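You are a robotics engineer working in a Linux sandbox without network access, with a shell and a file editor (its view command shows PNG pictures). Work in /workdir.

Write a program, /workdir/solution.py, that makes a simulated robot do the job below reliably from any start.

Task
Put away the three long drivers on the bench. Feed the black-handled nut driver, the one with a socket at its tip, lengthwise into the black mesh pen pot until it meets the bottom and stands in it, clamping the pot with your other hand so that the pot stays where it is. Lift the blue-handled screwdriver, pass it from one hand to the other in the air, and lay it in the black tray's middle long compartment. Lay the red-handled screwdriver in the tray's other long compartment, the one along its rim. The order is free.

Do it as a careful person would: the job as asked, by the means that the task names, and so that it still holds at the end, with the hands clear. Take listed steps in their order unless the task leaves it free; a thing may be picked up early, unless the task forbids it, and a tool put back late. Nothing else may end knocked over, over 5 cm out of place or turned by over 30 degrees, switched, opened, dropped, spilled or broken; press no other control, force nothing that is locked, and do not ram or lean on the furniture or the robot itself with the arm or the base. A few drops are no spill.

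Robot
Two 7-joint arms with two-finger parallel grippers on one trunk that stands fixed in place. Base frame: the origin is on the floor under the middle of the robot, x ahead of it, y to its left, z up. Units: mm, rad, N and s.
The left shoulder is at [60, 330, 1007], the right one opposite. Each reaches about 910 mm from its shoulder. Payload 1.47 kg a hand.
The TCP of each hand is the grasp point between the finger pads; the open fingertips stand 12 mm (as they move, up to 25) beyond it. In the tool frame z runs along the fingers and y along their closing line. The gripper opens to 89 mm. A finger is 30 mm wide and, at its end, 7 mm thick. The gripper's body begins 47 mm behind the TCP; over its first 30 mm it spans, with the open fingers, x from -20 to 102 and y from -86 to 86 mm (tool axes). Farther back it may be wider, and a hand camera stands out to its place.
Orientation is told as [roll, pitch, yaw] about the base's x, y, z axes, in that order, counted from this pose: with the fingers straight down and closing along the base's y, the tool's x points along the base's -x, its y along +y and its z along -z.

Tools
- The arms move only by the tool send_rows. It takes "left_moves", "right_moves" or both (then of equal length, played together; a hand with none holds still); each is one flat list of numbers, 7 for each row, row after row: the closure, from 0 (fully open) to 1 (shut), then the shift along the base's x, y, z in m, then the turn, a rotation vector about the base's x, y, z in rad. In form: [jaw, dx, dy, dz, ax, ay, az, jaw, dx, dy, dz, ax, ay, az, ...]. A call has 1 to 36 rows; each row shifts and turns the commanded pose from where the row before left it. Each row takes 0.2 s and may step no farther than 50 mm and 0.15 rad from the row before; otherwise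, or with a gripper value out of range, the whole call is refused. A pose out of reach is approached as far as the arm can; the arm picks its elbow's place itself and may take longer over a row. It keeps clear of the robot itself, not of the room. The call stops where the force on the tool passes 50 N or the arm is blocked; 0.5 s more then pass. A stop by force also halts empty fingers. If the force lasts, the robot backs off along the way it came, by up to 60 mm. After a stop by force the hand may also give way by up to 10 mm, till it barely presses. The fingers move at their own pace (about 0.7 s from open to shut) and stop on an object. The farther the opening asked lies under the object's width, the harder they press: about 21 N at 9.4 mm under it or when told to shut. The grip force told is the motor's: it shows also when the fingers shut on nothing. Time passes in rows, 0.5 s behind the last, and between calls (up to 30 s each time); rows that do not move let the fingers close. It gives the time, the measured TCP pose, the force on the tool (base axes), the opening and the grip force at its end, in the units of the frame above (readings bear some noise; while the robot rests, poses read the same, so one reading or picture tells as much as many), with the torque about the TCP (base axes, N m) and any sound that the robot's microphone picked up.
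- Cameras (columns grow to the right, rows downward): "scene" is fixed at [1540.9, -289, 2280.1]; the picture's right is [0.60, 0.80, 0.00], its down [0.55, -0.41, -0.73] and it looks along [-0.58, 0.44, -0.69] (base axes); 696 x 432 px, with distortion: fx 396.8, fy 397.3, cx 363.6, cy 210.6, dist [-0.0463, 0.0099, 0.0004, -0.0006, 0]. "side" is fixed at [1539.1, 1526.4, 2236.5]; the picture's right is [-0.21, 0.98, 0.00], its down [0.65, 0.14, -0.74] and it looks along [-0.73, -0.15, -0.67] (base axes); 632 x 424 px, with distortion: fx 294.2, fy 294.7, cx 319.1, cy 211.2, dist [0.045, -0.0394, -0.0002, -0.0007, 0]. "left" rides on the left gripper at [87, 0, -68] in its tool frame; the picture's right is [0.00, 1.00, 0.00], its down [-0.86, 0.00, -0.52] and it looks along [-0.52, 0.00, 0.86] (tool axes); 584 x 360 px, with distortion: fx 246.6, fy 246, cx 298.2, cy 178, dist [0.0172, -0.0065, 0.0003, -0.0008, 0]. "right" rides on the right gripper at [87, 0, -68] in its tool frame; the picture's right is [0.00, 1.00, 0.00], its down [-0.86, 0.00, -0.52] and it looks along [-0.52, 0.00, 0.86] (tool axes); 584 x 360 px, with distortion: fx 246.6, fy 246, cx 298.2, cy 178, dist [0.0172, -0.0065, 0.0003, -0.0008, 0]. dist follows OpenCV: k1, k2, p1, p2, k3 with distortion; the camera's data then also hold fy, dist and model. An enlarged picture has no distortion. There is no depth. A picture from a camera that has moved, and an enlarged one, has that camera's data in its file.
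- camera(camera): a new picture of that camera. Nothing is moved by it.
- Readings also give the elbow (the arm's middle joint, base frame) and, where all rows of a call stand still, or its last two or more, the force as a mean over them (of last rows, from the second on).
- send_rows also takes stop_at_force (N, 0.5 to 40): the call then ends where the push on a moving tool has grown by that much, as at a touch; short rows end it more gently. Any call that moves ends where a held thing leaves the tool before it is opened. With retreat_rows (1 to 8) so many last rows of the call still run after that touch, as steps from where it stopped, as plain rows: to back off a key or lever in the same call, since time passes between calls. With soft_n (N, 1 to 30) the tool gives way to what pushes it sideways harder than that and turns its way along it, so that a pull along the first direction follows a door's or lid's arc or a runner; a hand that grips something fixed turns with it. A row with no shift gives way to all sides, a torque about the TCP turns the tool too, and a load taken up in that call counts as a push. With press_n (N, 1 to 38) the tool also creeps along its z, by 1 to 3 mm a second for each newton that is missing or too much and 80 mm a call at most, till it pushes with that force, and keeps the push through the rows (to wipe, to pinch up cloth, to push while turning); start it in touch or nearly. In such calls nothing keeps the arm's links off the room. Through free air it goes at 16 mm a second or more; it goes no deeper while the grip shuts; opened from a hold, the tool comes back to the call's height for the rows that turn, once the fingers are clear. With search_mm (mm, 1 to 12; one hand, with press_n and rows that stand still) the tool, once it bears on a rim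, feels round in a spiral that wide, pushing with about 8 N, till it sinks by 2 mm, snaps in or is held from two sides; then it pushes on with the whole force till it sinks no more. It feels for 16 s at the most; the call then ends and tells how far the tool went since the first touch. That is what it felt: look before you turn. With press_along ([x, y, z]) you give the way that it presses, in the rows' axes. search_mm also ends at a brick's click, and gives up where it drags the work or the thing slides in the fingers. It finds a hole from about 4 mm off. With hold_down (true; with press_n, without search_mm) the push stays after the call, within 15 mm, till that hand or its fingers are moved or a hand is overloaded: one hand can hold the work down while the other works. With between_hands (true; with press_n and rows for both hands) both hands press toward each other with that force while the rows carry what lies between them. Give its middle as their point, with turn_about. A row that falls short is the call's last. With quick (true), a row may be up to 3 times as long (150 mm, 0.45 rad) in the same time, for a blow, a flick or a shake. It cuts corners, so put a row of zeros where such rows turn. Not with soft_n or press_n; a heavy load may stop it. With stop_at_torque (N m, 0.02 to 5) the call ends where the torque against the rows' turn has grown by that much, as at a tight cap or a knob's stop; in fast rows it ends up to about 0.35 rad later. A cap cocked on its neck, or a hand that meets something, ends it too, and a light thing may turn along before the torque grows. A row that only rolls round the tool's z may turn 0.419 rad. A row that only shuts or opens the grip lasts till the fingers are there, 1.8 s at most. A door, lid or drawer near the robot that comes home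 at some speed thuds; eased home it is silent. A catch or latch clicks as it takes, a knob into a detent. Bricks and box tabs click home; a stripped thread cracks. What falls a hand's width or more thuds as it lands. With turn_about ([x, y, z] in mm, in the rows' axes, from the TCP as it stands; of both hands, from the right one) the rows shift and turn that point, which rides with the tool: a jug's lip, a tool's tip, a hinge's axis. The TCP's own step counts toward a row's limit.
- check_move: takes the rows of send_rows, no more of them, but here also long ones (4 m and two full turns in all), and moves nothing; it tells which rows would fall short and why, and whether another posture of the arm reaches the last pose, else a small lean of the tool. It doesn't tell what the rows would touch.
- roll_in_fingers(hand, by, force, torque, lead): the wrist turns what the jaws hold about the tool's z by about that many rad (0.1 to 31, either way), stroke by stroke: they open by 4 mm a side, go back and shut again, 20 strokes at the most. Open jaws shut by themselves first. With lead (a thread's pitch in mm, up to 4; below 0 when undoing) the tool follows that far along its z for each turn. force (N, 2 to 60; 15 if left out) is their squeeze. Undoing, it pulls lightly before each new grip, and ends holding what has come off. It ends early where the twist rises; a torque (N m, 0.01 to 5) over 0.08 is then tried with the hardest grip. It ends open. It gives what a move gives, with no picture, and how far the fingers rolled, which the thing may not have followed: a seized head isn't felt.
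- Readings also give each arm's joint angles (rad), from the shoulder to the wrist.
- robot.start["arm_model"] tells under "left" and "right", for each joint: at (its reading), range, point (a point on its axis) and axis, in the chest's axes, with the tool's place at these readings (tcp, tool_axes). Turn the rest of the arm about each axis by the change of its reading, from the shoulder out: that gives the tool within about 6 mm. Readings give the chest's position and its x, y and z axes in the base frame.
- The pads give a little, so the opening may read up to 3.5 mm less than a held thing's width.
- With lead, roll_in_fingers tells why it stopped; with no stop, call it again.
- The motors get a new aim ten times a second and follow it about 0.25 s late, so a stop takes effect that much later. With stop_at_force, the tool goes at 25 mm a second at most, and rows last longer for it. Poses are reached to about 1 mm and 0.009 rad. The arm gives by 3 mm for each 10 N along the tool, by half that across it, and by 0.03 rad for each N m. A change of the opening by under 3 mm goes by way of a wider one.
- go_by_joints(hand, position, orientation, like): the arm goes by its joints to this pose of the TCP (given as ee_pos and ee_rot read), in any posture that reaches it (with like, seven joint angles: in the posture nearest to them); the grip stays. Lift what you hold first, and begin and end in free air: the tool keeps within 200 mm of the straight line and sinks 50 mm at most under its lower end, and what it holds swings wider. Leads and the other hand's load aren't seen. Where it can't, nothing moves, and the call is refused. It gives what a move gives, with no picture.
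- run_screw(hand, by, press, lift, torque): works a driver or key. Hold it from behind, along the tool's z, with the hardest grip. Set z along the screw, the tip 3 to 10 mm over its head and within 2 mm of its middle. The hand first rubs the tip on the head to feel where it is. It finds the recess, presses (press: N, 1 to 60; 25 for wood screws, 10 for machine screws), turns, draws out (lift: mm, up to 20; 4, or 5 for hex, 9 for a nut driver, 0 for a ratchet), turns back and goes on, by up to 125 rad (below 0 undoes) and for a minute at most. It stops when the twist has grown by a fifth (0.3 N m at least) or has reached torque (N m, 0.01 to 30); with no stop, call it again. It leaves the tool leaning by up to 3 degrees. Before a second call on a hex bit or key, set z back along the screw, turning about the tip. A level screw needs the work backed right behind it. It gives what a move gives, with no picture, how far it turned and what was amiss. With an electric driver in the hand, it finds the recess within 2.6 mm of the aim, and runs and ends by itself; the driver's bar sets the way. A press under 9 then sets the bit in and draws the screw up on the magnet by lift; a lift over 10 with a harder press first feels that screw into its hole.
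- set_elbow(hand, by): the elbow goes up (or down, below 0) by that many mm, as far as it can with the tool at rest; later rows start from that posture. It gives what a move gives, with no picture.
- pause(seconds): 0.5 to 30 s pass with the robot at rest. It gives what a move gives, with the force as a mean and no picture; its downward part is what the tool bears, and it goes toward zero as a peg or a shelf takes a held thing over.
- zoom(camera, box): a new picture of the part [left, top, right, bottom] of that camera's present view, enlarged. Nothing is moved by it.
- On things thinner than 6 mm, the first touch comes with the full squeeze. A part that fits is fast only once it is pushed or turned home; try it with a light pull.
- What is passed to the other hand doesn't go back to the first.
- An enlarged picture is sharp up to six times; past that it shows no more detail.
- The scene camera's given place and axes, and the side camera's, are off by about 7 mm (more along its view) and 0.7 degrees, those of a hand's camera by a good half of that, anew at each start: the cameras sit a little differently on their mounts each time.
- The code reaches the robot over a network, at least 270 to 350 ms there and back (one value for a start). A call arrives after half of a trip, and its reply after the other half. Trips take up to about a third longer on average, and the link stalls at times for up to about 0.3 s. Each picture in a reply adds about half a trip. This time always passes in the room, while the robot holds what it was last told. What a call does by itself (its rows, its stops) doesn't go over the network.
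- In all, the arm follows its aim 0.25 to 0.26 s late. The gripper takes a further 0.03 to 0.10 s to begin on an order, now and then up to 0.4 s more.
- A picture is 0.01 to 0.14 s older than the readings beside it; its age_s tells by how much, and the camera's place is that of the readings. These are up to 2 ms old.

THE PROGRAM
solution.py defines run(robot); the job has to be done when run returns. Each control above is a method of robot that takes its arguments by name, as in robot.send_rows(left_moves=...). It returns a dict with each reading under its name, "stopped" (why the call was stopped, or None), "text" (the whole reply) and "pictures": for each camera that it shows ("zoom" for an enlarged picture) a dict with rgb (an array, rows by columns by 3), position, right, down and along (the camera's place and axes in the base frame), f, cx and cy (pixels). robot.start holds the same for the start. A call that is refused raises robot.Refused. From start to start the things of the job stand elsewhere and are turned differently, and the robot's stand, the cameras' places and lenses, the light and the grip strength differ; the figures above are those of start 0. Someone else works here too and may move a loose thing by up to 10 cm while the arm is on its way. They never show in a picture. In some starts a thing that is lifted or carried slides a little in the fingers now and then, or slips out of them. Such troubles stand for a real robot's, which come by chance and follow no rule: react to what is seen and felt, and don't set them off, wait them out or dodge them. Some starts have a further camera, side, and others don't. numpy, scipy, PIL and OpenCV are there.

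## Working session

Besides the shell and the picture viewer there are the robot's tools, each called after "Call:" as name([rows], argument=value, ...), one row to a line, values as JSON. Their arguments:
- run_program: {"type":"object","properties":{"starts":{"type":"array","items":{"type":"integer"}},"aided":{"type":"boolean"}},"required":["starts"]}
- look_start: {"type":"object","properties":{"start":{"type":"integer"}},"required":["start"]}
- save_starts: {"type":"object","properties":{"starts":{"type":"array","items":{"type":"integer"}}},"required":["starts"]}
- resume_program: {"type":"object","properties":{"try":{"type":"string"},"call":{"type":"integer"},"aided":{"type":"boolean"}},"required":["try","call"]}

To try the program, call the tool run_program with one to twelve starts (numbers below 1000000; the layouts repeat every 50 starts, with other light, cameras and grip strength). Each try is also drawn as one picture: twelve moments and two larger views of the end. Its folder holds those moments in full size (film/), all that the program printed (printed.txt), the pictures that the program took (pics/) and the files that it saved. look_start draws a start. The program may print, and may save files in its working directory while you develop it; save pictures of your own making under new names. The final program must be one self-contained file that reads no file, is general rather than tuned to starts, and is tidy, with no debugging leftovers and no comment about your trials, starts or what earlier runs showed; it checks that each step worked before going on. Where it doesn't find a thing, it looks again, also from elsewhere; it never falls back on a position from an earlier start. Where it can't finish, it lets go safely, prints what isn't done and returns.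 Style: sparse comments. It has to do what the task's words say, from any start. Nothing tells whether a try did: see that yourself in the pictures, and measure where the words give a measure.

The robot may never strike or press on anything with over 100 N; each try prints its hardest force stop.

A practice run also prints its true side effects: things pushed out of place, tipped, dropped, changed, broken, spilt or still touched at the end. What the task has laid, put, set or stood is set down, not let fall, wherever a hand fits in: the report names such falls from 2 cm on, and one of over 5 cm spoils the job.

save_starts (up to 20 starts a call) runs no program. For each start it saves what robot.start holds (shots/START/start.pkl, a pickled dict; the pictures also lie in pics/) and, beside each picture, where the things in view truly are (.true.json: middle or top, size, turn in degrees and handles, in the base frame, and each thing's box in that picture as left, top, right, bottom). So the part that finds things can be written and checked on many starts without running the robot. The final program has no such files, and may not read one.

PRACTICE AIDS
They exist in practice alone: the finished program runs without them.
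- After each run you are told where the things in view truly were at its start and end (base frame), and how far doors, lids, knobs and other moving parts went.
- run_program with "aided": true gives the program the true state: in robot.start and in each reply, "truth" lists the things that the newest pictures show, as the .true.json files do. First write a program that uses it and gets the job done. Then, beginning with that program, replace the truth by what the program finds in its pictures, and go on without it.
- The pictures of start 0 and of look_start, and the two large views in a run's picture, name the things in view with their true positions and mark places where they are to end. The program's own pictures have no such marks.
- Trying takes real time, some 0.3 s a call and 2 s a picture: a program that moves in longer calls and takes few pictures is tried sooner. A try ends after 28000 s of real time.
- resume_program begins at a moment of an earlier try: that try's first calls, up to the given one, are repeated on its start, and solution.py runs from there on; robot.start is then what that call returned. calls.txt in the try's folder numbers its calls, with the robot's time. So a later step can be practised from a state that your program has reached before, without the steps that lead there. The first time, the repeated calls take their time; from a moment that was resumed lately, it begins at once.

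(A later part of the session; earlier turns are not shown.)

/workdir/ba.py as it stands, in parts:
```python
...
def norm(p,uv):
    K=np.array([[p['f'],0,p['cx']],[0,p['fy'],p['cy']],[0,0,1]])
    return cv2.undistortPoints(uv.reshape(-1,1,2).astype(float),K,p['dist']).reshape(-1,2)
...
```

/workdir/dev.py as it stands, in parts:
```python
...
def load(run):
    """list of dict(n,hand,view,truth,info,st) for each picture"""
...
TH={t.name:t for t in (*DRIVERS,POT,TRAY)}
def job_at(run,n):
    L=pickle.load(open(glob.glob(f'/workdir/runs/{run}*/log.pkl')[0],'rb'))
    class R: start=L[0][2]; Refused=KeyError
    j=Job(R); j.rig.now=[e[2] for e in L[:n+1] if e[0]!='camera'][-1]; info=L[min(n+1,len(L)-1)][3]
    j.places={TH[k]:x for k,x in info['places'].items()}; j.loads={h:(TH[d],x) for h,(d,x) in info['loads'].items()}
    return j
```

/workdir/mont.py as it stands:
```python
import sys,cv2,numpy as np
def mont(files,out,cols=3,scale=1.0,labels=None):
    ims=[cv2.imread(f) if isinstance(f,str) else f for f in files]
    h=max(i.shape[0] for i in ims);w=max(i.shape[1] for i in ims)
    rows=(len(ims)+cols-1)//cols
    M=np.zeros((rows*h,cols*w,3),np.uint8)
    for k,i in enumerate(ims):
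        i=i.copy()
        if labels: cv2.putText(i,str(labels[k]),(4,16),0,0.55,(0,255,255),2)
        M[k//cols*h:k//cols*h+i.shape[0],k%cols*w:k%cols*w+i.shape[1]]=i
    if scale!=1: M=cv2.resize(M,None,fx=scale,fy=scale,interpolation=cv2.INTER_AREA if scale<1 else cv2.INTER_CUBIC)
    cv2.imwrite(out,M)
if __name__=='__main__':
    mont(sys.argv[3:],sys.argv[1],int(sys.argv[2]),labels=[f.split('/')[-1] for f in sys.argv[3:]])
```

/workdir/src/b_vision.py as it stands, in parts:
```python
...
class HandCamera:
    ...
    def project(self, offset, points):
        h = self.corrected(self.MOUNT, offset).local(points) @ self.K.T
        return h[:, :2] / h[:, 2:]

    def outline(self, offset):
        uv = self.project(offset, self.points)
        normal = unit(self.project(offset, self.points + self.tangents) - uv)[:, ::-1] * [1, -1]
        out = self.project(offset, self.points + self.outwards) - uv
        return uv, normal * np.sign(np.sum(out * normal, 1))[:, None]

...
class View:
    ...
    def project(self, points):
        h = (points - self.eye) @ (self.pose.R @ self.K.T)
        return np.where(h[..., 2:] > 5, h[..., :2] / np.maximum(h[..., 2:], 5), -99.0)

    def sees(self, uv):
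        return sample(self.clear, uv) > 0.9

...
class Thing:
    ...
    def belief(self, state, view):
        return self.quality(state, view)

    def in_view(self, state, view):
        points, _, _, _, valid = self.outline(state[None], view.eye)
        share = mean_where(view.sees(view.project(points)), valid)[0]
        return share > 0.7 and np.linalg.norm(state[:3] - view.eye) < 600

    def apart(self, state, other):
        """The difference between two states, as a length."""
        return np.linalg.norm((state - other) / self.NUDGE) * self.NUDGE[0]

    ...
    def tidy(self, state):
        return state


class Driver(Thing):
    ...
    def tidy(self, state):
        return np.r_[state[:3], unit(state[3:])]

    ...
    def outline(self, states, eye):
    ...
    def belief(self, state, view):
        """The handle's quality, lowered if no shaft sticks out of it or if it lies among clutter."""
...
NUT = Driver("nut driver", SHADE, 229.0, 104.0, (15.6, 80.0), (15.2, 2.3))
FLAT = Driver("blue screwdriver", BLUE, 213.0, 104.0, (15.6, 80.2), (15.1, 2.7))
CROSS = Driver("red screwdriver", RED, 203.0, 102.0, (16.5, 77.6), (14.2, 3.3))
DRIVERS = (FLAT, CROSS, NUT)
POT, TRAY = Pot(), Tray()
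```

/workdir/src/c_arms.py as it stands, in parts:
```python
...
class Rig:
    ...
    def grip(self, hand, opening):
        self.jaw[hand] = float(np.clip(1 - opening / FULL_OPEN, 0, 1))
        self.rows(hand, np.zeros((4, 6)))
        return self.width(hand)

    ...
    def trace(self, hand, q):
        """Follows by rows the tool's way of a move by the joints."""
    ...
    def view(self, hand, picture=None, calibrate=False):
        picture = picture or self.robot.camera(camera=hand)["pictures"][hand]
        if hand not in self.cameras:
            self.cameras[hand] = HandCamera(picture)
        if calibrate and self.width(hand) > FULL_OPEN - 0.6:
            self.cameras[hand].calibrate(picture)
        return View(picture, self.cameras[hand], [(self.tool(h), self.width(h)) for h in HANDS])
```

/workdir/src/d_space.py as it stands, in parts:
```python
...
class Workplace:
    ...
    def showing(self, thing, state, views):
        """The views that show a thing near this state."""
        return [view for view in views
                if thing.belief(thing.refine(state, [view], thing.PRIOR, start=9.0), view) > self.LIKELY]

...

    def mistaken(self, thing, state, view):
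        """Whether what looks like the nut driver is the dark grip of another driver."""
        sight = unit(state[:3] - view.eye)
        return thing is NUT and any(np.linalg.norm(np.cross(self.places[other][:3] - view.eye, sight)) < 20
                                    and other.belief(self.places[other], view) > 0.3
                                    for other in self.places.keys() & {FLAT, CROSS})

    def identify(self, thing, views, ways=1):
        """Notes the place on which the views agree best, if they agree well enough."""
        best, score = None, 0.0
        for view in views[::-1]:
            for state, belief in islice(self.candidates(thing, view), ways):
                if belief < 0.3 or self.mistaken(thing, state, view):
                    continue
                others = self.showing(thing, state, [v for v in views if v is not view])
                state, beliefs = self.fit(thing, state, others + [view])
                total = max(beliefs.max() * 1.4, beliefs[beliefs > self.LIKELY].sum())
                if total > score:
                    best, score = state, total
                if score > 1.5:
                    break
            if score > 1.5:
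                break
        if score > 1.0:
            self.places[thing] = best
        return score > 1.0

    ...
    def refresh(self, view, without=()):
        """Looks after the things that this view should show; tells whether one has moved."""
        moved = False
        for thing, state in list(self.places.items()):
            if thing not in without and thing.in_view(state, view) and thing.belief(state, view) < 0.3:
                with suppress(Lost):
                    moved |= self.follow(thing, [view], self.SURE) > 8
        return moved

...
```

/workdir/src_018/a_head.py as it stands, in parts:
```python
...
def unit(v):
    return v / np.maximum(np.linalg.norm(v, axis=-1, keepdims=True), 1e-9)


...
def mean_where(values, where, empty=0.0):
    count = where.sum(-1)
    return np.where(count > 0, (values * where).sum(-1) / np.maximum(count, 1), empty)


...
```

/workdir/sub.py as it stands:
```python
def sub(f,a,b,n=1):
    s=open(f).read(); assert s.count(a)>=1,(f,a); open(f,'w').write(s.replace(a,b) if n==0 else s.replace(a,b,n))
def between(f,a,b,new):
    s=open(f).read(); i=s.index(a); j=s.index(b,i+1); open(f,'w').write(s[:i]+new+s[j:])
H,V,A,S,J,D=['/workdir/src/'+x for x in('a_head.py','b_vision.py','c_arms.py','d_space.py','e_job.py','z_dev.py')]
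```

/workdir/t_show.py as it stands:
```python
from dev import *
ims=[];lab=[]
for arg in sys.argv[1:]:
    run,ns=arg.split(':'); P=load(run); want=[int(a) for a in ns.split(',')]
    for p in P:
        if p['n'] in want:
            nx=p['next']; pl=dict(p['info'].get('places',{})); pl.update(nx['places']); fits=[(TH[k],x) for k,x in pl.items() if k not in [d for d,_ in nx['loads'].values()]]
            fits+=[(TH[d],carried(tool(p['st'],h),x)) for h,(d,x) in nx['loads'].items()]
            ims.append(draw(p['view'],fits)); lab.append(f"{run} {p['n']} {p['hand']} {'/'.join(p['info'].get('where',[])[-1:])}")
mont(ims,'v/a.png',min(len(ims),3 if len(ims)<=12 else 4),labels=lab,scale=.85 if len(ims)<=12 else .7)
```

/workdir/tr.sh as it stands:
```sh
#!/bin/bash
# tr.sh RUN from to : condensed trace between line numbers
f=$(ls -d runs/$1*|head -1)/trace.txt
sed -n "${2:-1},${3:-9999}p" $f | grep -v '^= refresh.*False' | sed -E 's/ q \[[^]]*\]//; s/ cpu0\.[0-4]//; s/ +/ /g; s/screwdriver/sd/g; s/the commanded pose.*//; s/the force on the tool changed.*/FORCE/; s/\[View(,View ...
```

Call:
run_program(starts=[200,201,202,203,204,205,206,207,208,209,210,211], aided=true)

```text
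start 200: the program ran to its end; ended at 244 s after 109 calls; force stops 0; side effects: none; picture: runs/024_start200/film.png
truly, at the start (base frame, mm): pen pot middle [610.0, -15.0, 799.0], turned 78.0 degrees; nut driver middle [633.0, 333.0, 765.0], turned -93.0 degrees; instrument stand middle [124.0, 2170.0, 1025.0], turned 0.0 degrees; flat screwdriver middle [550.0, 220.0, 765.0], turned 90.0 degrees; tool tray top [550.0, -316.0, 754.0], turned 0.0 degrees; cross screwdriver middle [470.0, 179.0, 765.0], turned -87.0 degrees; tool tray top [550.0, -243.0, 754.0], turned 0.0 degrees
truly, at the end (base frame, mm): pen pot middle [610.0, -15.0, 799.0], turned 78.0 degrees; nut driver middle [602.0, 23.0, 868.0], turned -79.0 degrees; instrument stand middle [124.0, 2170.0, 1025.0], turned 0.0 degrees; flat screwdriver middle [550.0, -317.0, 761.0], turned 0.0 degrees; tool tray top [550.0, -316.0, 754.0], turned 0.0 degrees; cross screwdriver middle [551.0, -242.0, 769.0], turned -179.0 degrees; tool tray top [550.0, -243.0, 754.0], turned 0.0 degrees; tool tray middle [550.0, -320.0, 767.0], turned 0.0 degrees
truly, parts that move: green multimeter dial turns from -90 (shut) to 90 (open) degrees: -90 at the start, -90 to -90 on the way, -90 at the end

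start 201: the program ran to its end; ended at 331 s after 154 calls; force stops 0; side effects: none; picture: runs/024_start201/film.png
truly, at the start (base frame, mm): pen pot middle [443.0, -91.0, 799.0], turned -69.0 degrees; nut driver middle [530.0, 220.0, 765.0], turned 90.0 degrees; instrument stand middle [24.0, 2170.0, 1025.0], turned 0.0 degrees; flat screwdriver middle [391.0, 326.0, 765.0], turned -38.0 degrees; tool tray top [450.0, -316.0, 754.0], turned 0.0 degrees; cross screwdriver middle [336.0, -55.0, 765.0], turned 93.0 degrees; tool tray top [450.0, -243.0, 754.0], turned 0.0 degrees; tool tray middle [450.0, -320.0, 767.0], turned 0.0 degrees; block battery middle [610.0, 75.0, 774.0], turned 30.0 degrees
truly, at the end (base frame, mm): pen pot middle [441.0, -91.0, 799.0], turned -68.0 degrees; nut driver middle [447.0, -51.0, 868.0], turned -98.0 degrees; instrument stand middle [24.0, 2170.0, 1025.0], turned 0.0 degrees; flat screwdriver middle [452.0, -316.0, 762.0], turned -178.0 degrees; tool tray top [450.0, -316.0, 754.0], turned 0.0 degrees; cross screwdriver middle [449.0, -242.0, 769.0], turned -179.0 degrees; tool tray top [450.0, -243.0, 754.0], turned 0.0 degrees; tool tray middle [450.0, -320.0, 767.0], turned 0.0 degrees; aa battery middle [611.0, 384.0, 757.0], turned 40.0 degrees; sponge middle [660.0, -530.0, 766.0]; spare rectifier board middle [650.0, -428.0, 770.0], turned 12.0 degrees; worn eraser middle [649.0, -350.0, 755.0], turned 40.0 degrees; pliers middle [710.0, 447.0, 758.0], turned -8.0 degrees; aa battery middle [671.0, 356.0, 757.0], turned -20.0 degrees; wide capacitor middle [630.0, -290.0, 763.0], turned -10.0 degrees
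truly, parts that move: green multimeter dial turns from -90 (shut) to 90 (open) degrees: -90 at the start, -90 to -90 on the way, -90 at the end
Setback: the nut driver has slipped out of the left hand.
Setback: the nut driver is not where it was.

start 202: the program ran to its end; ended at 293 s after 135 calls; force stops 0; side effects: none; picture: runs/024_start202/film.png
truly, at the start (base frame, mm): pen pot middle [555.0, -4.0, 799.0], turned 170.0 degrees; nut driver middle [563.0, 199.0, 765.0], turned -91.0 degrees; instrument stand middle [124.0, 2170.0, 1025.0], turned 0.0 degrees; flat screwdriver middle [547.0, 448.0, 765.0], turned 109.0 degrees; tool tray top [550.0, -316.0, 754.0], turned 0.0 degrees; cross screwdriver middle [480.0, 100.0, 765.0], turned 90.0 degrees; tool tray top [550.0, -243.0, 754.0], turned 0.0 degrees
truly, at the end (base frame, mm): pen pot middle [554.0, -4.0, 799.0], turned 170.0 degrees; nut driver middle [548.0, 34.0, 868.0], turned -81.0 degrees; instrument stand middle [124.0, 2170.0, 1025.0], turned 0.0 degrees; flat screwdriver middle [548.0, -315.0, 761.0], turned 1.0 degrees; tool tray top [550.0, -316.0, 754.0], turned 0.0 degrees; cross screwdriver middle [551.0, -240.0, 766.0], turned 176.0 degrees; tool tray top [550.0, -243.0, 754.0], turned 0.0 degrees; tool tray middle [550.0, -320.0, 767.0], turned 0.0 degrees
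truly, parts that move: green multimeter dial turns from -90 (shut) to 90 (open) degrees: -90 at the start, -90 to -90 on the way, -90 at the end
Setback: the red screwdriver has slipped out of the right hand.
Setback: the blue screwdriver has slipped out of the left hand.

start 203: the program ran to its end; ended at 238 s after 110 calls; force stops 0; side effects: none; picture: runs/024_start203/film.png
truly, at the start (base frame, mm): pen pot middle [528.0, -32.0, 799.0], turned 29.0 degrees; nut driver middle [580.0, 220.0, 765.0], turned 90.0 degrees; instrument stand middle [74.0, 2170.0, 1025.0], turned 0.0 degrees; flat screwdriver middle [401.0, 423.0, 765.0], turned -81.0 degrees; tool tray top [500.0, -316.0, 754.0], turned 0.0 degrees; cross screwdriver middle [400.0, -69.0, 765.0], turned -106.0 degrees; tool tray top [500.0, -243.0, 754.0], turned 0.0 degrees; block battery middle [660.0, 75.0, 774.0], turned 30.0 degrees; tool tray middle [500.0, -320.0, 767.0], turned 0.0 degrees
truly, at the end (base frame, mm): pen pot middle [527.0, -32.0, 799.0], turned 30.0 degrees; nut driver middle [529.0, 8.0, 868.0], turned -94.0 degrees; instrument stand middle [74.0, 2170.0, 1025.0], turned 0.0 degrees; flat screwdriver middle [499.0, -312.0, 761.0], turned 1.0 degrees; tool tray top [500.0, -316.0, 754.0], turned 0.0 degrees; cross screwdriver middle [497.0, -242.0, 769.0], turned -179.0 degrees; tool tray top [500.0, -243.0, 754.0], turned 0.0 degrees; tool tray middle [500.0, -319.0, 767.0], turned 0.0 degrees; aa battery middle [661.0, 384.0, 757.0], turned 40.0 degrees; spare rectifier board middle [700.0, -428.0, 770.0], turned 12.0 degrees; sponge middle [710.0, -530.0, 766.0]
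truly, parts that move: green multimeter dial turns from -90 (shut) to 90 (open) degrees: -90 at the start, -90 to -90 on the way, -90 at the end

start 204: the program ran to its end; ended at 235 s after 108 calls; force stops 0; side effects: none; picture: runs/024_start204/film.png
truly, at the start (base frame, mm): pen pot middle [521.0, -28.0, 799.0], turned 71.0 degrees; nut driver middle [580.0, 220.0, 765.0], turned 90.0 degrees; instrument stand middle [74.0, 2170.0, 1025.0], turned 0.0 degrees; flat screwdriver middle [445.0, 360.0, 765.0], turned -155.0 degrees; tool tray top [500.0, -316.0, 754.0], turned 0.0 degrees; cross screwdriver middle [398.0, 99.0, 765.0], turned 81.0 degrees; tool tray top [500.0, -243.0, 754.0], turned 0.0 degrees; tool tray middle [500.0, -320.0, 767.0], turned 0.0 degrees
truly, at the end (base frame, mm): pen pot middle [521.0, -28.0, 799.0], turned 71.0 degrees; nut driver middle [522.0, 11.0, 867.0], turned -89.0 degrees; instrument stand middle [74.0, 2170.0, 1025.0], turned 0.0 degrees; flat screwdriver middle [500.0, -314.0, 761.0], turned 1.0 degrees; tool tray top [500.0, -316.0, 754.0], turned 0.0 degrees; cross screwdriver middle [499.0, -244.0, 769.0], turned -180.0 degrees; tool tray top [500.0, -243.0, 754.0], turned 0.0 degrees; tool tray middle [500.0, -320.0, 767.0], turned 0.0 degrees; aa battery middle [661.0, 384.0, 757.0], turned 40.0 degrees; spare rectifier board middle [700.0, -428.0, 770.0], turned 12.0 degrees; sponge middle [710.0, -530.0, 766.0]
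truly, parts that move: green multimeter dial turns from -90 (shut) to 90 (open) degrees: -90 at the start, -90 to -90 on the way, -90 at the end

start 205: the program ran to its end; ended at 223 s after 110 calls; force stops 0; side effects: none; picture: runs/024_start205/film.png
truly, at the start (base frame, mm): pen pot middle [559.0, -18.0, 799.0], turned 6.0 degrees; nut driver middle [580.0, 220.0, 765.0], turned 90.0 degrees; instrument stand middle [74.0, 2170.0, 1025.0], turned 0.0 degrees; flat screwdriver middle [500.0, 220.0, 765.0], turned 90.0 degrees; tool tray top [500.0, -316.0, 754.0], turned 0.0 degrees; cross screwdriver middle [402.0, 18.0, 765.0], turned -75.0 degrees; tool tray top [500.0, -243.0, 754.0], turned 0.0 degrees; tool tray middle [500.0, -320.0, 767.0], turned 0.0 degrees; block battery middle [660.0, 75.0, 774.0], turned 30.0 degrees
truly, at the end (base frame, mm): pen pot middle [559.0, -18.0, 799.0], turned 6.0 degrees; nut driver middle [555.0, 22.0, 867.0], turned -89.0 degrees; instrument stand middle [74.0, 2170.0, 1025.0], turned 0.0 degrees; flat screwdriver middle [500.0, -315.0, 761.0], turned 0.0 degrees; tool tray top [500.0, -316.0, 754.0], turned 0.0 degrees; cross screwdriver middle [499.0, -242.0, 769.0], turned -180.0 degrees; tool tray top [500.0, -243.0, 754.0], turned 0.0 degrees; tool tray middle [500.0, -320.0, 767.0], turned 0.0 degrees; aa battery middle [661.0, 384.0, 757.0], turned 40.0 degrees; spare rectifier board middle [700.0, -428.0, 770.0], turned 12.0 degrees; sponge middle [710.0, -530.0, 766.0]
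truly, parts that move: green multimeter dial turns from -90 (shut) to 90 (open) degrees: -90 at the start, -90 to -90 on the way, -90 at the end

start 206: the program ran to its end; ended at 248 s after 118 calls; force stops 0; side effects: none; picture: runs/024_start206/film.png
truly, at the start (base frame, mm): pen pot middle [554.0, -153.0, 799.0], turned 93.0 degrees; nut driver middle [569.0, 91.0, 765.0], turned -95.0 degrees; instrument stand middle [74.0, 2120.0, 1025.0], turned 0.0 degrees; flat screwdriver middle [441.0, 304.0, 765.0], turned -103.0 degrees; tool tray top [500.0, -366.0, 754.0], turned 0.0 degrees; cross screwdriver middle [448.0, -4.0, 765.0], turned -55.0 degrees; tool tray top [500.0, -293.0, 754.0], turned 0.0 degrees; tool tray middle [500.0, -370.0, 767.0], turned 0.0 degrees
truly, at the end (base frame, mm): pen pot middle [555.0, -153.0, 799.0], turned 92.0 degrees; nut driver middle [547.0, -115.0, 868.0], turned -82.0 degrees; instrument stand middle [74.0, 2120.0, 1025.0], turned 0.0 degrees; flat screwdriver middle [500.0, -361.0, 767.0], turned 4.0 degrees; tool tray top [500.0, -366.0, 754.0], turned 0.0 degrees; cross screwdriver middle [499.0, -292.0, 769.0], turned -179.0 degrees; tool tray top [500.0, -293.0, 754.0], turned 0.0 degrees; tool tray middle [500.0, -370.0, 767.0], turned 0.0 degrees; spare rectifier board middle [700.0, -478.0, 770.0], turned 12.0 degrees; sponge middle [710.0, -580.0, 766.0]; aa battery middle [661.0, 334.0, 757.0], turned 40.0 degrees; worn eraser middle [699.0, -400.0, 755.0], turned 40.0 degrees
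truly, parts that move: green multimeter dial turns from -90 (shut) to 90 (open) degrees: -90 at the start, -90 to -90 on the way, -90 at the end

start 207: the program ran to its end; ended at 268 s after 122 calls; force stops 0; side effects: none; picture: runs/024_start207/film.png
truly, at the start (base frame, mm): pen pot middle [506.0, -73.0, 799.0], turned -155.0 degrees; nut driver middle [567.0, 297.0, 765.0], turned 103.0 degrees; instrument stand middle [74.0, 2170.0, 1025.0], turned 0.0 degrees; flat screwdriver middle [485.0, 110.0, 765.0], turned -89.0 degrees; tool tray top [500.0, -316.0, 754.0], turned 0.0 degrees; cross screwdriver middle [389.0, 71.0, 765.0], turned 82.0 degrees; tool tray top [500.0, -243.0, 754.0], turned 0.0 degrees; tool tray middle [500.0, -320.0, 767.0], turned 0.0 degrees; bolt middle [650.0, -240.0, 759.0], turned 96.0 degrees; bolt middle [665.0, -165.0, 759.0], turned 25.0 degrees; tall capacitor middle [658.0, -110.0, 765.0], turned -90.0 degrees; wide capacitor middle [680.0, -290.0, 763.0], turned -10.0 degrees
truly, at the end (base frame, mm): pen pot middle [506.0, -73.0, 799.0], turned -155.0 degrees; nut driver middle [505.0, -39.0, 868.0], turned -92.0 degrees; instrument stand middle [74.0, 2170.0, 1025.0], turned 0.0 degrees; flat screwdriver middle [500.0, -314.0, 761.0], turned 1.0 degrees; tool tray top [500.0, -316.0, 754.0], turned 0.0 degrees; cross screwdriver middle [498.0, -243.0, 769.0], turned -179.0 degrees; tool tray top [500.0, -243.0, 754.0], turned 0.0 degrees; tool tray middle [500.0, -320.0, 767.0], turned 0.0 degrees; aa battery middle [661.0, 384.0, 757.0], turned 40.0 degrees; spare rectifier board middle [700.0, -428.0, 770.0], turned 12.0 degrees; sponge middle [710.0, -530.0, 766.0]
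truly, parts that move: green multimeter dial turns from -90 (shut) to 90 (open) degrees: -90 at the start, -90 to -90 on the way, -90 at the end; top bench drawer slides from 0 (shut) to 360 (open) mm: 0 at the start, 0 to 0 on the way, 0 at the end
Setback: the nut driver has slipped out of the left hand.

start 208: the program ran to its end; ended at 249 s after 112 calls; force stops 0; side effects: none; picture: runs/024_start208/film.png
truly, at the start (base frame, mm): pen pot middle [562.0, 64.0, 799.0], turned 80.0 degrees; nut driver middle [580.0, 270.0, 765.0], turned 90.0 degrees; instrument stand middle [74.0, 2220.0, 1025.0], turned 0.0 degrees; flat screwdriver middle [488.0, 506.0, 765.0], turned -78.0 degrees; tool tray top [500.0, -266.0, 754.0], turned 0.0 degrees; cross screwdriver middle [436.0, 6.0, 765.0], turned 69.0 degrees; tool tray top [500.0, -193.0, 754.0], turned 0.0 degrees
truly, at the end (base frame, mm): pen pot middle [563.0, 64.0, 799.0], turned 80.0 degrees; nut driver middle [555.0, 102.0, 868.0], turned -87.0 degrees; instrument stand middle [74.0, 2220.0, 1025.0], turned 0.0 degrees; flat screwdriver middle [499.0, -265.0, 761.0], turned 1.0 degrees; tool tray top [500.0, -266.0, 754.0], turned 0.0 degrees; cross screwdriver middle [499.0, -193.0, 769.0], turned -180.0 degrees; tool tray top [500.0, -193.0, 754.0], turned 0.0 degrees; tool tray middle [500.0, -270.0, 767.0], turned 0.0 degrees; aa battery middle [661.0, 434.0, 757.0], turned 40.0 degrees; sponge middle [710.0, -480.0, 766.0]; spare rectifier board middle [700.0, -378.0, 770.0], turned 12.0 degrees
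truly, parts that move: green multimeter dial turns from -90 (shut) to 90 (open) degrees: -90 at the start, -90 to -90 on the way, -90 at the end

start 209: the program ran to its end; ended at 323 s after 168 calls; force stops 0; side effects: none; picture: runs/024_start209/film.png
truly, at the start (base frame, mm): pen pot middle [512.0, 48.0, 799.0], turned -7.0 degrees; nut driver middle [472.0, 318.0, 765.0], turned 3.0 degrees; instrument stand middle [74.0, 2220.0, 1025.0], turned 0.0 degrees; flat screwdriver middle [450.0, 475.0, 765.0], turned -170.0 degrees; tool tray top [500.0, -266.0, 754.0], turned 0.0 degrees; cross screwdriver middle [406.0, 121.0, 765.0], turned 105.0 degrees; tool tray top [500.0, -193.0, 754.0], turned 0.0 degrees; block battery middle [660.0, 125.0, 774.0], turned 30.0 degrees; red test prod middle [692.0, 179.0, 756.0], turned 9.0 degrees; 10 ohm cement resistor middle [670.0, 10.0, 755.0], turned 65.0 degrees; tool tray middle [500.0, -270.0, 767.0], turned 0.0 degrees; insulating tape middle [725.0, 75.0, 759.0], turned 0.0 degrees; tall capacitor middle [658.0, -60.0, 765.0], turned -90.0 degrees
truly, at the end (base frame, mm): pen pot middle [513.0, 48.0, 799.0], turned -8.0 degrees; nut driver middle [511.0, 87.0, 868.0], turned -94.0 degrees; instrument stand middle [74.0, 2220.0, 1025.0], turned 0.0 degrees; flat screwdriver middle [498.0, -268.0, 764.0], turned -2.0 degrees; tool tray top [500.0, -266.0, 754.0], turned 0.0 degrees; cross screwdriver middle [499.0, -191.0, 769.0], turned -179.0 degrees; tool tray top [500.0, -193.0, 754.0], turned 0.0 degrees; tool tray middle [500.0, -270.0, 767.0], turned 0.0 degrees; aa battery middle [661.0, 434.0, 757.0], turned 40.0 degrees; sponge middle [710.0, -480.0, 766.0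]; spare rectifier board middle [700.0, -378.0, 770.0], turned 12.0 degrees
truly, parts that move: green multimeter dial turns from -90 (shut) to 90 (open) degrees: -90 at the start, -90 to -90 on the way, -90 at the end
Setback: the blue screwdriver has slipped out of the left hand.
Setback: the blue screwdriver does not lie still.
Setback: the blue screwdriver does not lie still.

start 210: the program ran to its end; ended at 309 s after 143 calls; force stops 0; side effects: none; picture: runs/024_start210/film.png
truly, at the start (base frame, mm): pen pot middle [528.0, 16.0, 799.0], turned -104.0 degrees; nut driver middle [578.0, 289.0, 765.0], turned -78.0 degrees; instrument stand middle [74.0, 2170.0, 1025.0], turned 0.0 degrees; flat screwdriver middle [416.0, 327.0, 765.0], turned -65.0 degrees; tool tray top [500.0, -316.0, 754.0], turned 0.0 degrees; cross screwdriver middle [431.0, 61.0, 765.0], turned -99.0 degrees; tool tray top [500.0, -243.0, 754.0], turned 0.0 degrees; block battery middle [660.0, 75.0, 774.0], turned 30.0 degrees; red test prod middle [692.0, 129.0, 756.0], turned 9.0 degrees; tool tray middle [500.0, -320.0, 767.0], turned 0.0 degrees; black test prod middle [692.0, 300.0, 756.0], turned -5.0 degrees; aa battery middle [661.0, 384.0, 757.0], turned 40.0 degrees; green multimeter dial middle [775.0, 228.0, 787.0], turned to -90.0 degrees (shut -90.0, open 90.0)
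truly, at the end (base frame, mm): pen pot middle [529.0, 16.0, 799.0], turned -105.0 degrees; nut driver middle [532.0, 52.0, 868.0], turned -78.0 degrees; instrument stand middle [74.0, 2170.0, 1025.0], turned 0.0 degrees; flat screwdriver middle [499.0, -314.0, 761.0], turned 0.0 degrees; tool tray top [500.0, -316.0, 754.0], turned 0.0 degrees; cross screwdriver middle [498.0, -242.0, 769.0], turned -180.0 degrees; tool tray top [500.0, -243.0, 754.0], turned 0.0 degrees; tool tray middle [500.0, -320.0, 767.0], turned 0.0 degrees; aa battery middle [661.0, 384.0, 757.0], turned 40.0 degrees; spare rectifier board middle [700.0, -428.0, 770.0], turned 12.0 degrees; sponge middle [710.0, -530.0, 766.0]
truly, parts that move: green multimeter dial turns from -90 (shut) to 90 (open) degrees: -90 at the start, -90 to -90 on the way, -90 at the end
Setback: the red screwdriver has slipped out of the right hand.
Setback: the nut driver has slipped out of the left hand.

start 211: the program ran to its end; ended at 252 s after 119 calls; force stops 0; side effects: none; picture: runs/024_start211/film.png
truly, at the start (base frame, mm): pen pot middle [479.0, 29.0, 799.0], turned 65.0 degrees; nut driver middle [530.0, 220.0, 765.0], turned 90.0 degrees; instrument stand middle [24.0, 2170.0, 1025.0], turned 0.0 degrees; flat screwdriver middle [335.0, 342.0, 765.0], turned 92.0 degrees; tool tray top [450.0, -316.0, 754.0], turned 0.0 degrees; cross screwdriver middle [392.0, 0.0, 765.0], turned 91.0 degrees; tool tray top [450.0, -243.0, 754.0], turned 0.0 degrees; tool tray middle [450.0, -320.0, 767.0], turned 0.0 degrees; bolt middle [600.0, -240.0, 759.0], turned 96.0 degrees; bolt middle [615.0, -165.0, 759.0], turned 25.0 degrees; wide capacitor middle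 [630.0, -290.0, 763.0], turned -10.0 degrees; tall capacitor middle [608.0, -110.0, 765.0], turned -90.0 degrees; block battery middle [610.0, 75.0, 774.0], turned 30.0 degrees; worn eraser middle [649.0, -350.0, 755.0], turned 40.0 degrees
truly, at the end (base frame, mm): pen pot middle [479.0, 29.0, 799.0], turned 66.0 degrees; nut driver middle [480.0, 68.0, 868.0], turned -92.0 degrees; instrument stand middle [24.0, 2170.0, 1025.0], turned 0.0 degrees; flat screwdriver middle [449.0, -318.0, 761.0], turned -3.0 degrees; tool tray top [450.0, -316.0, 754.0], turned 0.0 degrees; cross screwdriver middle [452.0, -244.0, 769.0], turned -179.0 degrees; tool tray top [450.0, -243.0, 754.0], turned 0.0 degrees; tool tray middle [450.0, -320.0, 767.0], turned 0.0 degrees; aa battery middle [611.0, 384.0, 757.0], turned 40.0 degrees; sponge middle [660.0, -530.0, 766.0]; spare rectifier board middle [650.0, -428.0, 770.0], turned 12.0 degrees; worn eraser middle [649.0, -350.0, 755.0], turned 40.0 degrees; pliers middle [710.0, 447.0, 758.0], turned -8.0 degrees; wide capacitor middle [630.0, -290.0, 763.0], turned -10.0 degrees; aa battery middle [671.0, 356.0, 757.0], turned -20.0 degrees
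truly, parts that move: green multimeter dial turns from -90 (shut) to 90 (open) degrees: -90 at the start, -90 to -90 on the way, -90 at the end
```

```bash
cd /workdir; ./tr.sh 024_start209 1 400 150 | sed -n '/Slipped/,$p' | grep -v "send\|go_b" | head -60; ./tr.sh 024_start201 1 400 150 | sed -n '/Slipped/,$p' | grep -v "send\|go_b" | head -50
```

```text
! pick(blue sd,{'left': 0},{89.0: 0, 33.0: 1, 124.0: 7}) Slipped('the blue sd has slipped out of the left hand')
! stow(blue sd) Slipped('the blue sd has slipped out of the left hand')
> withdraw()
> search(blue sd)
 40 camera left
= identify(blue sd,) -> True [497.64 458. 765.14 -1. -0.02 -0.05]
= in_place(blue sd) -> False 
> stow(blue sd)
> pick(blue sd,{'left': 0},{89.0: 0, 33.0: 1, 124.0: 7})
= plan_pick(blue sd,{'left': 0},{89.0: 0, 33.0: 1, 124.0: 7}) -> [left,[89.00,-1,12,[ 0. 0. -1.],41.40],[-0.21 0.1 -0.06 2.08 -0.04 1.13 -0.23]] 
 43 camera left
= follow(blue sd,) -> 0.51 [497.7 457.67 765.49 -1. -0.03 -0.05]
 45 camera left
= follow(blue sd,) -> 1.08 [498.21 457.56 766.36 -1. -0.03 -0.06]
= follow(nut driver,,0.66) -> 34.47 [430.04 336.7 779.27 0.98 0.19 0.11]
= refresh(View,[blue sd]) -> True 
= plan_pick(blue sd,{'left': 0},{89.0: 0, 33.0: 1, 124.0: 7}) -> [left,[89.00,-1,12,[ 0. 0. -1.],41.40],[-0.21 0.09 -0.06 2.09 -0.04 1.11 -0.23]] 
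 49 camera left
= follow(blue sd,) -> 1.15 [497.61 457.39 765.46 -1. -0.03 -0.05]
= follow(nut driver,,0.66) -> 9.03 [430.74 333.89 785.9 0.96 0.2 0.21]
= refresh(View,[blue sd]) -> True 
= plan_pick(blue sd,{'left': 0},{89.0: 0, 33.0: 1, 124.0: 7}) -> [left,[89.00,-1,12,[ 0. 0. -1.],41.40],[-0.21 0.09 -0.06 2.08 -0.04 1.12 -0.23]] 
 52 camera left
= follow(blue sd,) -> 0.36 [497.97 457.37 765.45 -1. -0.02 -0.05]
 54 camera left
= follow(blue sd,) -> 0.93 [498.16 457.47 766.27 -1. -0.03 -0.06]
= follow(nut driver,,0.66) -> 10.08 [428.63 335.33 778.13 0.98 0.17 0.1 ]
= refresh(View,[blue sd]) -> True 
= plan_pick(blue sd,{'left': 0},{89.0: 0, 33.0: 1, 124.0: 7}) -> [left,[89.00,-1,12,[ 0. 0. -1.],41.40],[-0.21 0.09 -0.06 2.09 -0.04 1.11 -0.23]] 
 58 camera left
= follow(blue sd,) -> 1.12 [497.54 457.75 765.46 -1. -0.03 -0.05]
= follow(nut driver,,0.66) -> 30.30 [410.39 317.28 765.38 1. 0.03 -0.04]
= refresh(View,[blue sd]) -> True 
! pick(blue sd,{'left': 0},{89.0: 0, 33.0: 1, 124.0: 7}) Failed('the blue sd does not lie still')
! stow(blue sd) Failed('the blue sd does not lie still')
> withdraw()
> search(blue sd)
 61 camera left
= identify(blue sd,) -> True [497.54 458.1 765.17 -1. -0.02 -0.05]
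> search(nut driver)
 64 camera left
= identify(nut driver,) -> True [408.82 317.33 765.29 1. 0.04 -0.04] cpu1.2
= in_place(blue sd) -> False 
> stow(blue sd)
> pick(blue sd,{'left': 0},{89.0: 0, 33.0: 1, 124.0: 7})
= plan_pick(blue sd,{'left': 0},{89.0: 0, 33.0: 1, 124.0: 7}) -> [left,[89.00,-1,12,[ 0. 0. -1.],41.40],[-0.21 0.1 -0.06 2.08 -0.04 1.13 -0.23]] 
 67 camera left
= follow(blue sd,) -> 0.68 [497.69 457.53 765.5 -1. -0.02 -0.05]
 69 camera left
= follow(blue sd,) -> 0.92 [498.06 457.37 766.26 -1. -0.02 -0.06]
= follow(nut driver,,0.66) -> 32.40 [429.2 336.22 778.77 0.98 0.17 0.1 ]
= refresh(View,[blue sd]) -> True 
= plan_pick(blue sd,{'left': 0},{89.0: 0, 33.0: 1, 124.0: 7}) -> [left,[89.00,-1,12,[ 0. 0. -1.],41.40],[-0.21 0.09 -0.06 2.09 -0.04 1.11 -0.23]] 
 73 camera left
= follow(blue sd,) -> 0.95 [497.62 457.39 765.48 -1. -0.02 -0.05]
= follow(nut driver,,0.66) -> 9.73 [430.06 334.6 787.17 0.97 0.18 0.19]
= refresh(View,[blue sd]) -> True 
= plan_pick(blue sd,{'left': 0},{89.0: 0, 33.0: 1, 124.0: 7}) -> [left,[89.00,-1,12,[ 0. 0. -1.],41.40],[-0.21 0.09 -0.06 2.08 -0.04 1.12 -0.23]] 
 76 camera left
= follow(blue sd,) -> 0.09 [497.59 457.47 765.46 -1. -0.02 -0.05]
! feed(left) Slipped('the nut driver has slipped out of the left hand')
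! stand() Slipped('the nut driver has slipped out of the left hand')
> withdraw()
> search(nut driver)
 100 camera right
= identify(nut driver,) -> True [302.62 340.99 764.69 0.06 -1. -0.04] cpu1.2
= in_place(nut driver) -> False 
> stand()
> pick(nut driver,{'left': 0, 'right': 3},{33.0: 0, 55.0: 1, 89.0: 3, 124.0: 8})
= plan_pick(nut driver,{'left': 0, 'right': 3},{33.0: 0, 55.0: 1, 89.0: 3, 124.0: 8}) -> [right,[33.00,1,12,[ 0. 0. -1.],47.57],[1.15 0.68 0.05 1.32 0
 103 camera right
! follow(nut driver,) Lost('the nut driver is not where it was')
! pick(nut driver,{'left': 0, 'right': 3},{33.0: 0, 55.0: 1, 89.0: 3, 124.0: 8}) Lost('the nut driver is not where it was')
! stand() Lost('the nut driver is not where it was')
> withdraw()
> search(nut driver)
 107 camera left
! follow(nut driver,,0.66) Lost('the nut driver is not where it was')
= identify(nut driver,) -> False [302.62 340.99 764.69 0.06 -1. -0.04] cpu0.8
 110 camera left
! follow(nut driver,,0.66) Lost('the nut driver is not where it was')
= identify(nut driver,) -> True [464.99 32.82 928.31 0.02 -0.05 -1. ] cpu6.3
= in_place(nut driver) -> False 
> stand()
> pick(nut driver,{'left': 0, 'right': 3},{33.0: 0, 55.0: 1, 89.0: 3, 124.0: 8})
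= plan_pick(nut driver,{'left': 0, 'right': 3},{33.0: 0, 55.0: 1, 89.0: 3, 124.0: 8}) -> [left,[33.00,1,0,[-0.5 -0.87 0.02],62.57],[-0.26 0.86 0.19 1.
 113 camera left
= follow(nut driver,) -> 3.09 [465.17 29.84 927.7 0.01 -0.05 -1. ]
 115 camera left
= follow(nut driver,) -> 2.05 [465.05 29.54 926. -0.01 -0.04 -1. ]
 120 camera left
= check_load(left,) -> 11.27 [19.24 0. 13.8 1. -0. -0.05]
> clamp(right)
 125 camera right
= follow(pen pot,) -> 1.22 [441.36 -91.18 751.5 ]
 127 camera right
= follow(pen pot,) -> 0.92 [441.44 -91.92 752.06]
> feed(left)
 132 camera left
= check_load(left,) -> 1.44 [19.09 0. 14.97 1. -0. -0.06]
 134 camera left
= check_load(left,) -> 1.34 [19.04 0. 15.06 1. -0. -0.05]
> inspect(pen pot,nut driver)
 145 camera right
= follow(pen pot,) -> 2.03 [440.54 -90.66 750.73]
= follow(nut driver,,0.30) -> 4.86 [448.14 -45.67 927.96 -0.07 -0.07 -0.99]
= in_place(nut driver) -> True 
= in_place(red sd) -> True 
> inspect(tray,red sd)
 148 camera right
```

```bash
cd /workdir; python t_show.py 024_start209:43,45,49,54,58 024_start201:100,103,107,110
```

```text
(no output)
```

View /workdir/v/a.png

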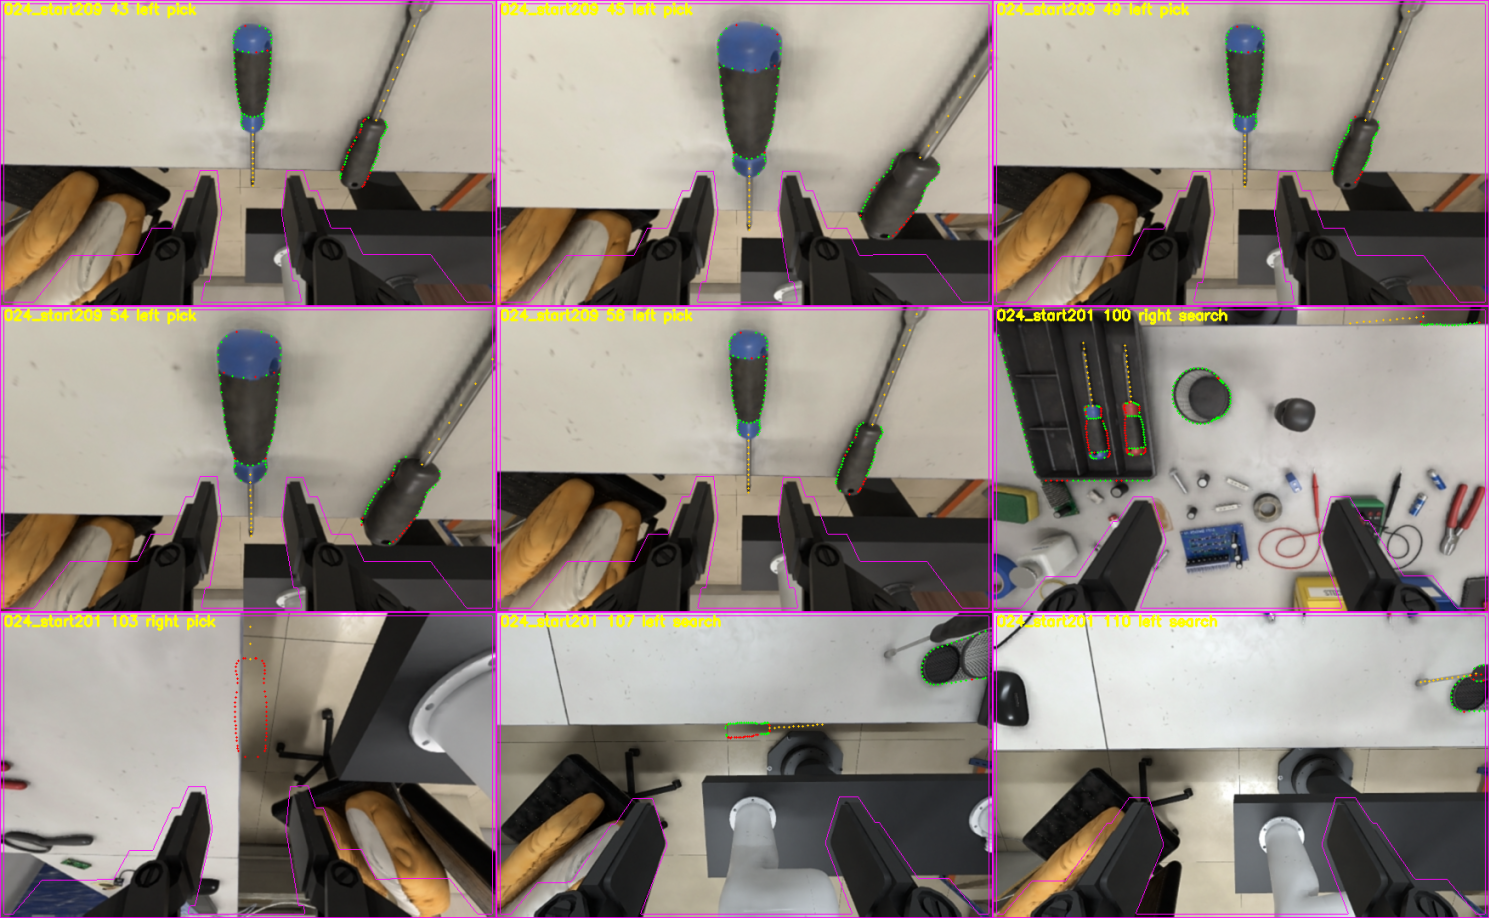

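```bash
cd /workdir; cat > t_q.py <<'E'
from dev import *
import os,re
# every successful identify of the nut driver in a search: was it right, and was it wholly in view
for run in sorted(glob.glob('runs/01[89]_*')+glob.glob('runs/02[0-4]_*')):
    name=os.path.basename(run)
    if not os.path.exists(run+'/trace.txt'): continue
    txt=open(run+'/trace.txt').read().split('\n'); want={}; last=None; insearch=False
    for l in txt:
        if l.startswith('> '): insearch=l.startswith('> search')
        if ' camera ' in l: last=int(l.split()[0])
        if insearch and l.startswith('= identify(nut') and '-> True' in l: want[last]=np.array(re.findall(r'-?\d+\.\d*',l.split('True')[1].split('cpu')[0]),float)
    if not want: continue
    P=load(name+'/../'+name)
    for i,p in enumerate(P):
        if p['n'] in want:
            s=NUT.tidy(want[p['n']]); t=p['truth'].get(NUT)
            def share(v):
                pts,_,_,_,valid=NUT.outline(s[None],v.eye); return round(float(mean_where(v.sees(v.project(pts)),valid)[0]),2)
            print(name,p['n'],s[:3].round(),None if t is None else t[:3].round(),[(round(NUT.belief(s,q['view']),2),share(q['view'])) for q in P[i-1:i+1]])
E
python t_q.py
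```

```text
018_start16 153 [444.  34. 764.] [444.  36. 765.] [(np.float64(0.0), 0.98), (np.float64(1.0), 1.0)]
018_start20 143 [ 160. -553.  765.] [510. -99. 865.] [(np.float64(0.02), 0.98), (np.float64(0.62), 0.48)]
018_start20 216 [524. -40. 926.] [510. -99. 865.] [(np.float64(0.5), 0.5), (np.float64(0.64), 0.77)]
019_start28 82 [636. 158. 764.] [634. 156. 765.] [(np.float64(0.01), 1.0), (np.float64(0.74), 1.0)]
021_start58 129 [555. 128. 928.] [555.  67. 865.] [(np.float64(0.58), 0.35), (np.float64(0.59), 0.97)]
021_start58 158 [384. 312. 764.] [385. 313. 759.] [(np.float64(0.0), 0.0), (np.float64(1.0), 1.0)]
022_start101 144 [526. 152. 763.] [526. 152. 765.] [(np.float64(0.18), 1.0), (np.float64(0.98), 1.0)]
022_start101 171 [304. -14. 763.] [438. -78. 865.] [(np.float64(0.0), 0.0), (np.float64(0.79), 0.54)]
022_start101 193 [459. -22. 927.] [438. -78. 865.] [(np.float64(0.0), 0.0), (np.float64(0.98), 1.0)]
022_start101 214 [459. -22. 927.] [438. -78. 865.] [(np.float64(0.37), 1.0), (np.float64(0.98), 1.0)]
022_start107 132 [507. -66. 930.] [ 504. -127.  869.] [(np.float64(0.29), 1.0), (np.float64(0.77), 1.0)]
022_start113 140 [594.  54. 764.] [593.  56. 765.] [(np.float64(0.0), 0.17), (np.float64(0.94), 1.0)]
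022_start113 164 [375. -87. 764.] [375. -85. 763.] [(np.float64(0.0), 1.0), (np.float64(0.91), 1.0)]
022_start116 144 [580. 207. 763.] [580. 208. 765.] [(np.float64(0.0), 0.0), (np.float64(1.0), 1.0)]
022_start125 138 [559. 335. 765.] [559. 336. 765.] [(np.float64(0.45), 1.0), (np.float64(1.0), 1.0)]
022_start128 68 [629. 157. 765.] [630. 158. 765.] [(np.float64(0.32), 1.0), (np.float64(1.0), 1.0)]
022_start128 97 [629. 158. 765.] [630. 158. 765.] [(np.float64(0.44), 1.0), (np.float64(1.0), 1.0)]
022_start128 126 [629. 157. 765.] [630. 158. 765.] [(np.float64(0.61), 1.0), (np.float64(1.0), 1.0)]
022_start128 155 [629. 157. 765.] [630. 158. 765.] [(np.float64(0.39), 1.0), (np.float64(1.0), 1.0)]
022_start128 189 [629. 158. 765.] [630. 158. 765.] [(np.float64(0.36), 1.0), (np.float64(1.0), 1.0)]
022_start128 262 [636. 157. 765.] [637. 157. 765.] [(np.float64(0.01), 1.0), (np.float64(1.0), 1.0)]
024_start201 100 [303. 341. 765.] [444. -25. 865.] [(np.float64(0.0), 0.0), (np.float64(0.75), 0.5)]
024_start201 110 [465.  33. 928.] [444. -25. 865.] [(np.float64(0.91), 0.57), (np.float64(0.0), 0.16)]
024_start207 80 [535. 224. 763.] [536. 224. 759.] [(np.float64(0.0), 0.92), (np.float64(1.0), 1.0)]
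024_start209 64 [409. 317. 765.] [410. 315. 765.] [(np.float64(0.85), 1.0), (np.float64(0.94), 1.0)]
024_start209 88 [409. 317. 765.] [410. 315. 765.] [(np.float64(0.86), 1.0), (np.float64(0.93), 1.0)]
024_start210 100 [459. 304. 764.] [459. 303. 762.] [(np.float64(0.0), 0.9), (np.float64(1.0), 1.0)]
```

```bash
cd /workdir; python - <<'E'
from sub import *
between(S,'    def mistaken(self','    def identify(','''    def mistaken(self, thing, state, view):
        """Whether what looks like the nut driver may be something else: it is half hidden, or another's dark grip."""
        sight = unit(state[:3] - view.eye)
        grips = [other for other in self.places.keys() & {FLAT, CROSS}
                 if np.linalg.norm(np.cross(self.places[other][:3] - view.eye, sight)) < 20]
        return thing is NUT and (not thing.in_view(state, view)
                                 or any(other.belief(self.places[other], view) > 0.3 for other in grips))

''')
sub(S,'''            if thing not in without and thing.in_view(state, view) and thing.belief(state, view) < 0.3:
''','''            if thing not in without and thing.in_view(state, view) and not self.showing(thing, state, [view]):
''')
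E
cat > t_survey.py <<'E'
from dev import *
import os
bad=0;n=0
for run in sorted(sum([glob.glob(f'runs/{r}_*') for r in sys.argv[1:]],[])):
    name=os.path.basename(run); P=load(name+'/../'+name)[:4]; j=job_at(name+'/../'+name,4); j.places={}; j.loads={}
    T={}
    for p in P: T.update(p['truth'])
    views=[p['view'] for p in P]; out=[]
    for th in (TRAY,POT,*DRIVERS):
        ok=j.identify(th,views)
        if not ok: out.append(th.name+' missing')
        elif th in T and np.linalg.norm((j.places[th]-T[th])[:2])>7: out.append((th.name,(j.places[th]-T[th]).round(1)))
    n+=1
    if out: print(name,out)
print(n)
E
(python t_survey.py 019 020 > v/s1.txt & python t_survey.py 021 024 > v/s2.txt; wait); cat v/s1.txt v/s2.txt
cat > t_refresh.py <<'E'
from dev import *
import os
for run in sorted(sum([glob.glob(f'runs/{r}_*') for r in sys.argv[1:]],[])):
    name=os.path.basename(run); j=job_at(name+'/../'+name,4)
    for p in load(name+'/../'+name):
        if p['info'].get('where',[''])[-1] in ('pick','search'):
            j.places={TH[k]:x for k,x in p['info']['places'].items()}; old=dict(j.places); j.bench=p['info']['bench']
            t=time.process_time(); m=j.refresh(p['view']); t=time.process_time()-t
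            ch=[(th.name[:4],round(th.apart(j.places[th],old[th])), None if th not in p['truth'] else (round(np.linalg.norm((old[th]-p['truth'][th])[:2])),round(np.linalg.norm((j.places[th]-p['truth'][th])[:2])))) for th in old if th.apart(j.places[th],old[th])>4]
            if ch: print(name,p['n'],p['info']['where'][-1],ch,round(t,1))
E
(python t_refresh.py 020 021 > v/s1.txt & python t_refresh.py 024 022 > v/s2.txt; wait); cat v/s1.txt v/s2.txt
```

```text
24
021_start48 [('nut driver', array([-13.1,   2.5,  11.6,   0. ,  -0. ,  -0.1]))]
024_start200 [('tray', array([8.8, 0.6, 0.1, 0. ]))]
24
020_start37 34 pick [('blue', 83, (83, 2))] 0.2
020_start41 34 pick [('blue', 42, (38, 1))] 0.2
020_start41 39 pick [('blue', 102, (113, 12))] 0.1
020_start42 77 pick [('red ', 10, (2, 9))] 0.1
020_start42 84 pick [('red ', 11, (2, 9))] 0.1
020_start43 10 pick [('nut ', 15, (0, 9))] 0.0
020_start43 17 pick [('nut ', 16, (2, 9))] 0.0
020_start45 10 pick [('red ', 86, (86, 4))] 0.2
020_start46 10 pick [('red ', 63, (61, 2))] 0.2
021_start48 16 pick [('nut ', 19, (14, 1))] 0.3
021_start49 38 search [('blue', 89, (89, 2))] 0.2
021_start53 34 pick [('blue', 91, (91, 1))] 0.2
021_start58 34 pick [('blue', 85, (85, 1))] 0.1
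021_start66 10 pick [('red ', 67, (67, 0))] 0.1
021_start82 10 pick [('red ', 63, (63, 0))] 0.2
021_start83 24 pick [('red ', 51, (51, 1))] 0.2
022_start101 36 pick [('red ', 23, (2, 1))] 0.0
022_start101 179 search [('nut ', 4, (149, 149))] 0.9
022_start101 189 search [('nut ', 5, (149, 152))] 1.5
022_start104 38 search [('blue', 93, (92, 1))] 0.1
022_start113 10 pick [('red ', 85, (88, 3))] 0.2
022_start113 34 search [('red ', 19, (18, 0))] 0.2
022_start113 143 pick [('red ', 4, (1, 4))] 0.3
022_start116 10 pick [('red ', 78, (80, 2))] 0.1
022_start122 128 pick [('nut ', 5, (0, 1))] 0.0
022_start125 10 pick [('red ', 53, (54, 0))] 0.2
022_start128 126 search [('red ', 4, (3, 1))] 0.7
022_start128 194 pick [('blue', 61, (61, 0))] 0.1
022_start128 253 pick [('red ', 6, (1, 5))] 0.1
022_start128 265 pick [('red ', 5, (1, 4))] 0.1
024_start201 10 pick [('red ', 52, (53, 1))] 0.1
024_start205 78 pick [('red ', 5, (2, 6))] 0.1
024_start206 34 pick [('blue', 90, (90, 1))] 0.2
024_start209 31 pick [('nut ', 43, (1, 34))] 0.0
024_start209 33 pick [('nut ', 36, (1, 32))] 0.0
024_start209 45 pick [('nut ', 34, (1, 30))] 0.0
024_start209 54 pick [('nut ', 10, (29, 28))] 0.4
024_start209 78 pick [('nut ', 9, (29, 29))] 0.4
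024_start209 93 pick [('nut ', 31, (2, 28))] 0.0
024_start210 24 pick [('red ', 85, (85, 1))] 0.1
024_start211 34 pick [('blue', 64, (64, 0))] 0.1
```

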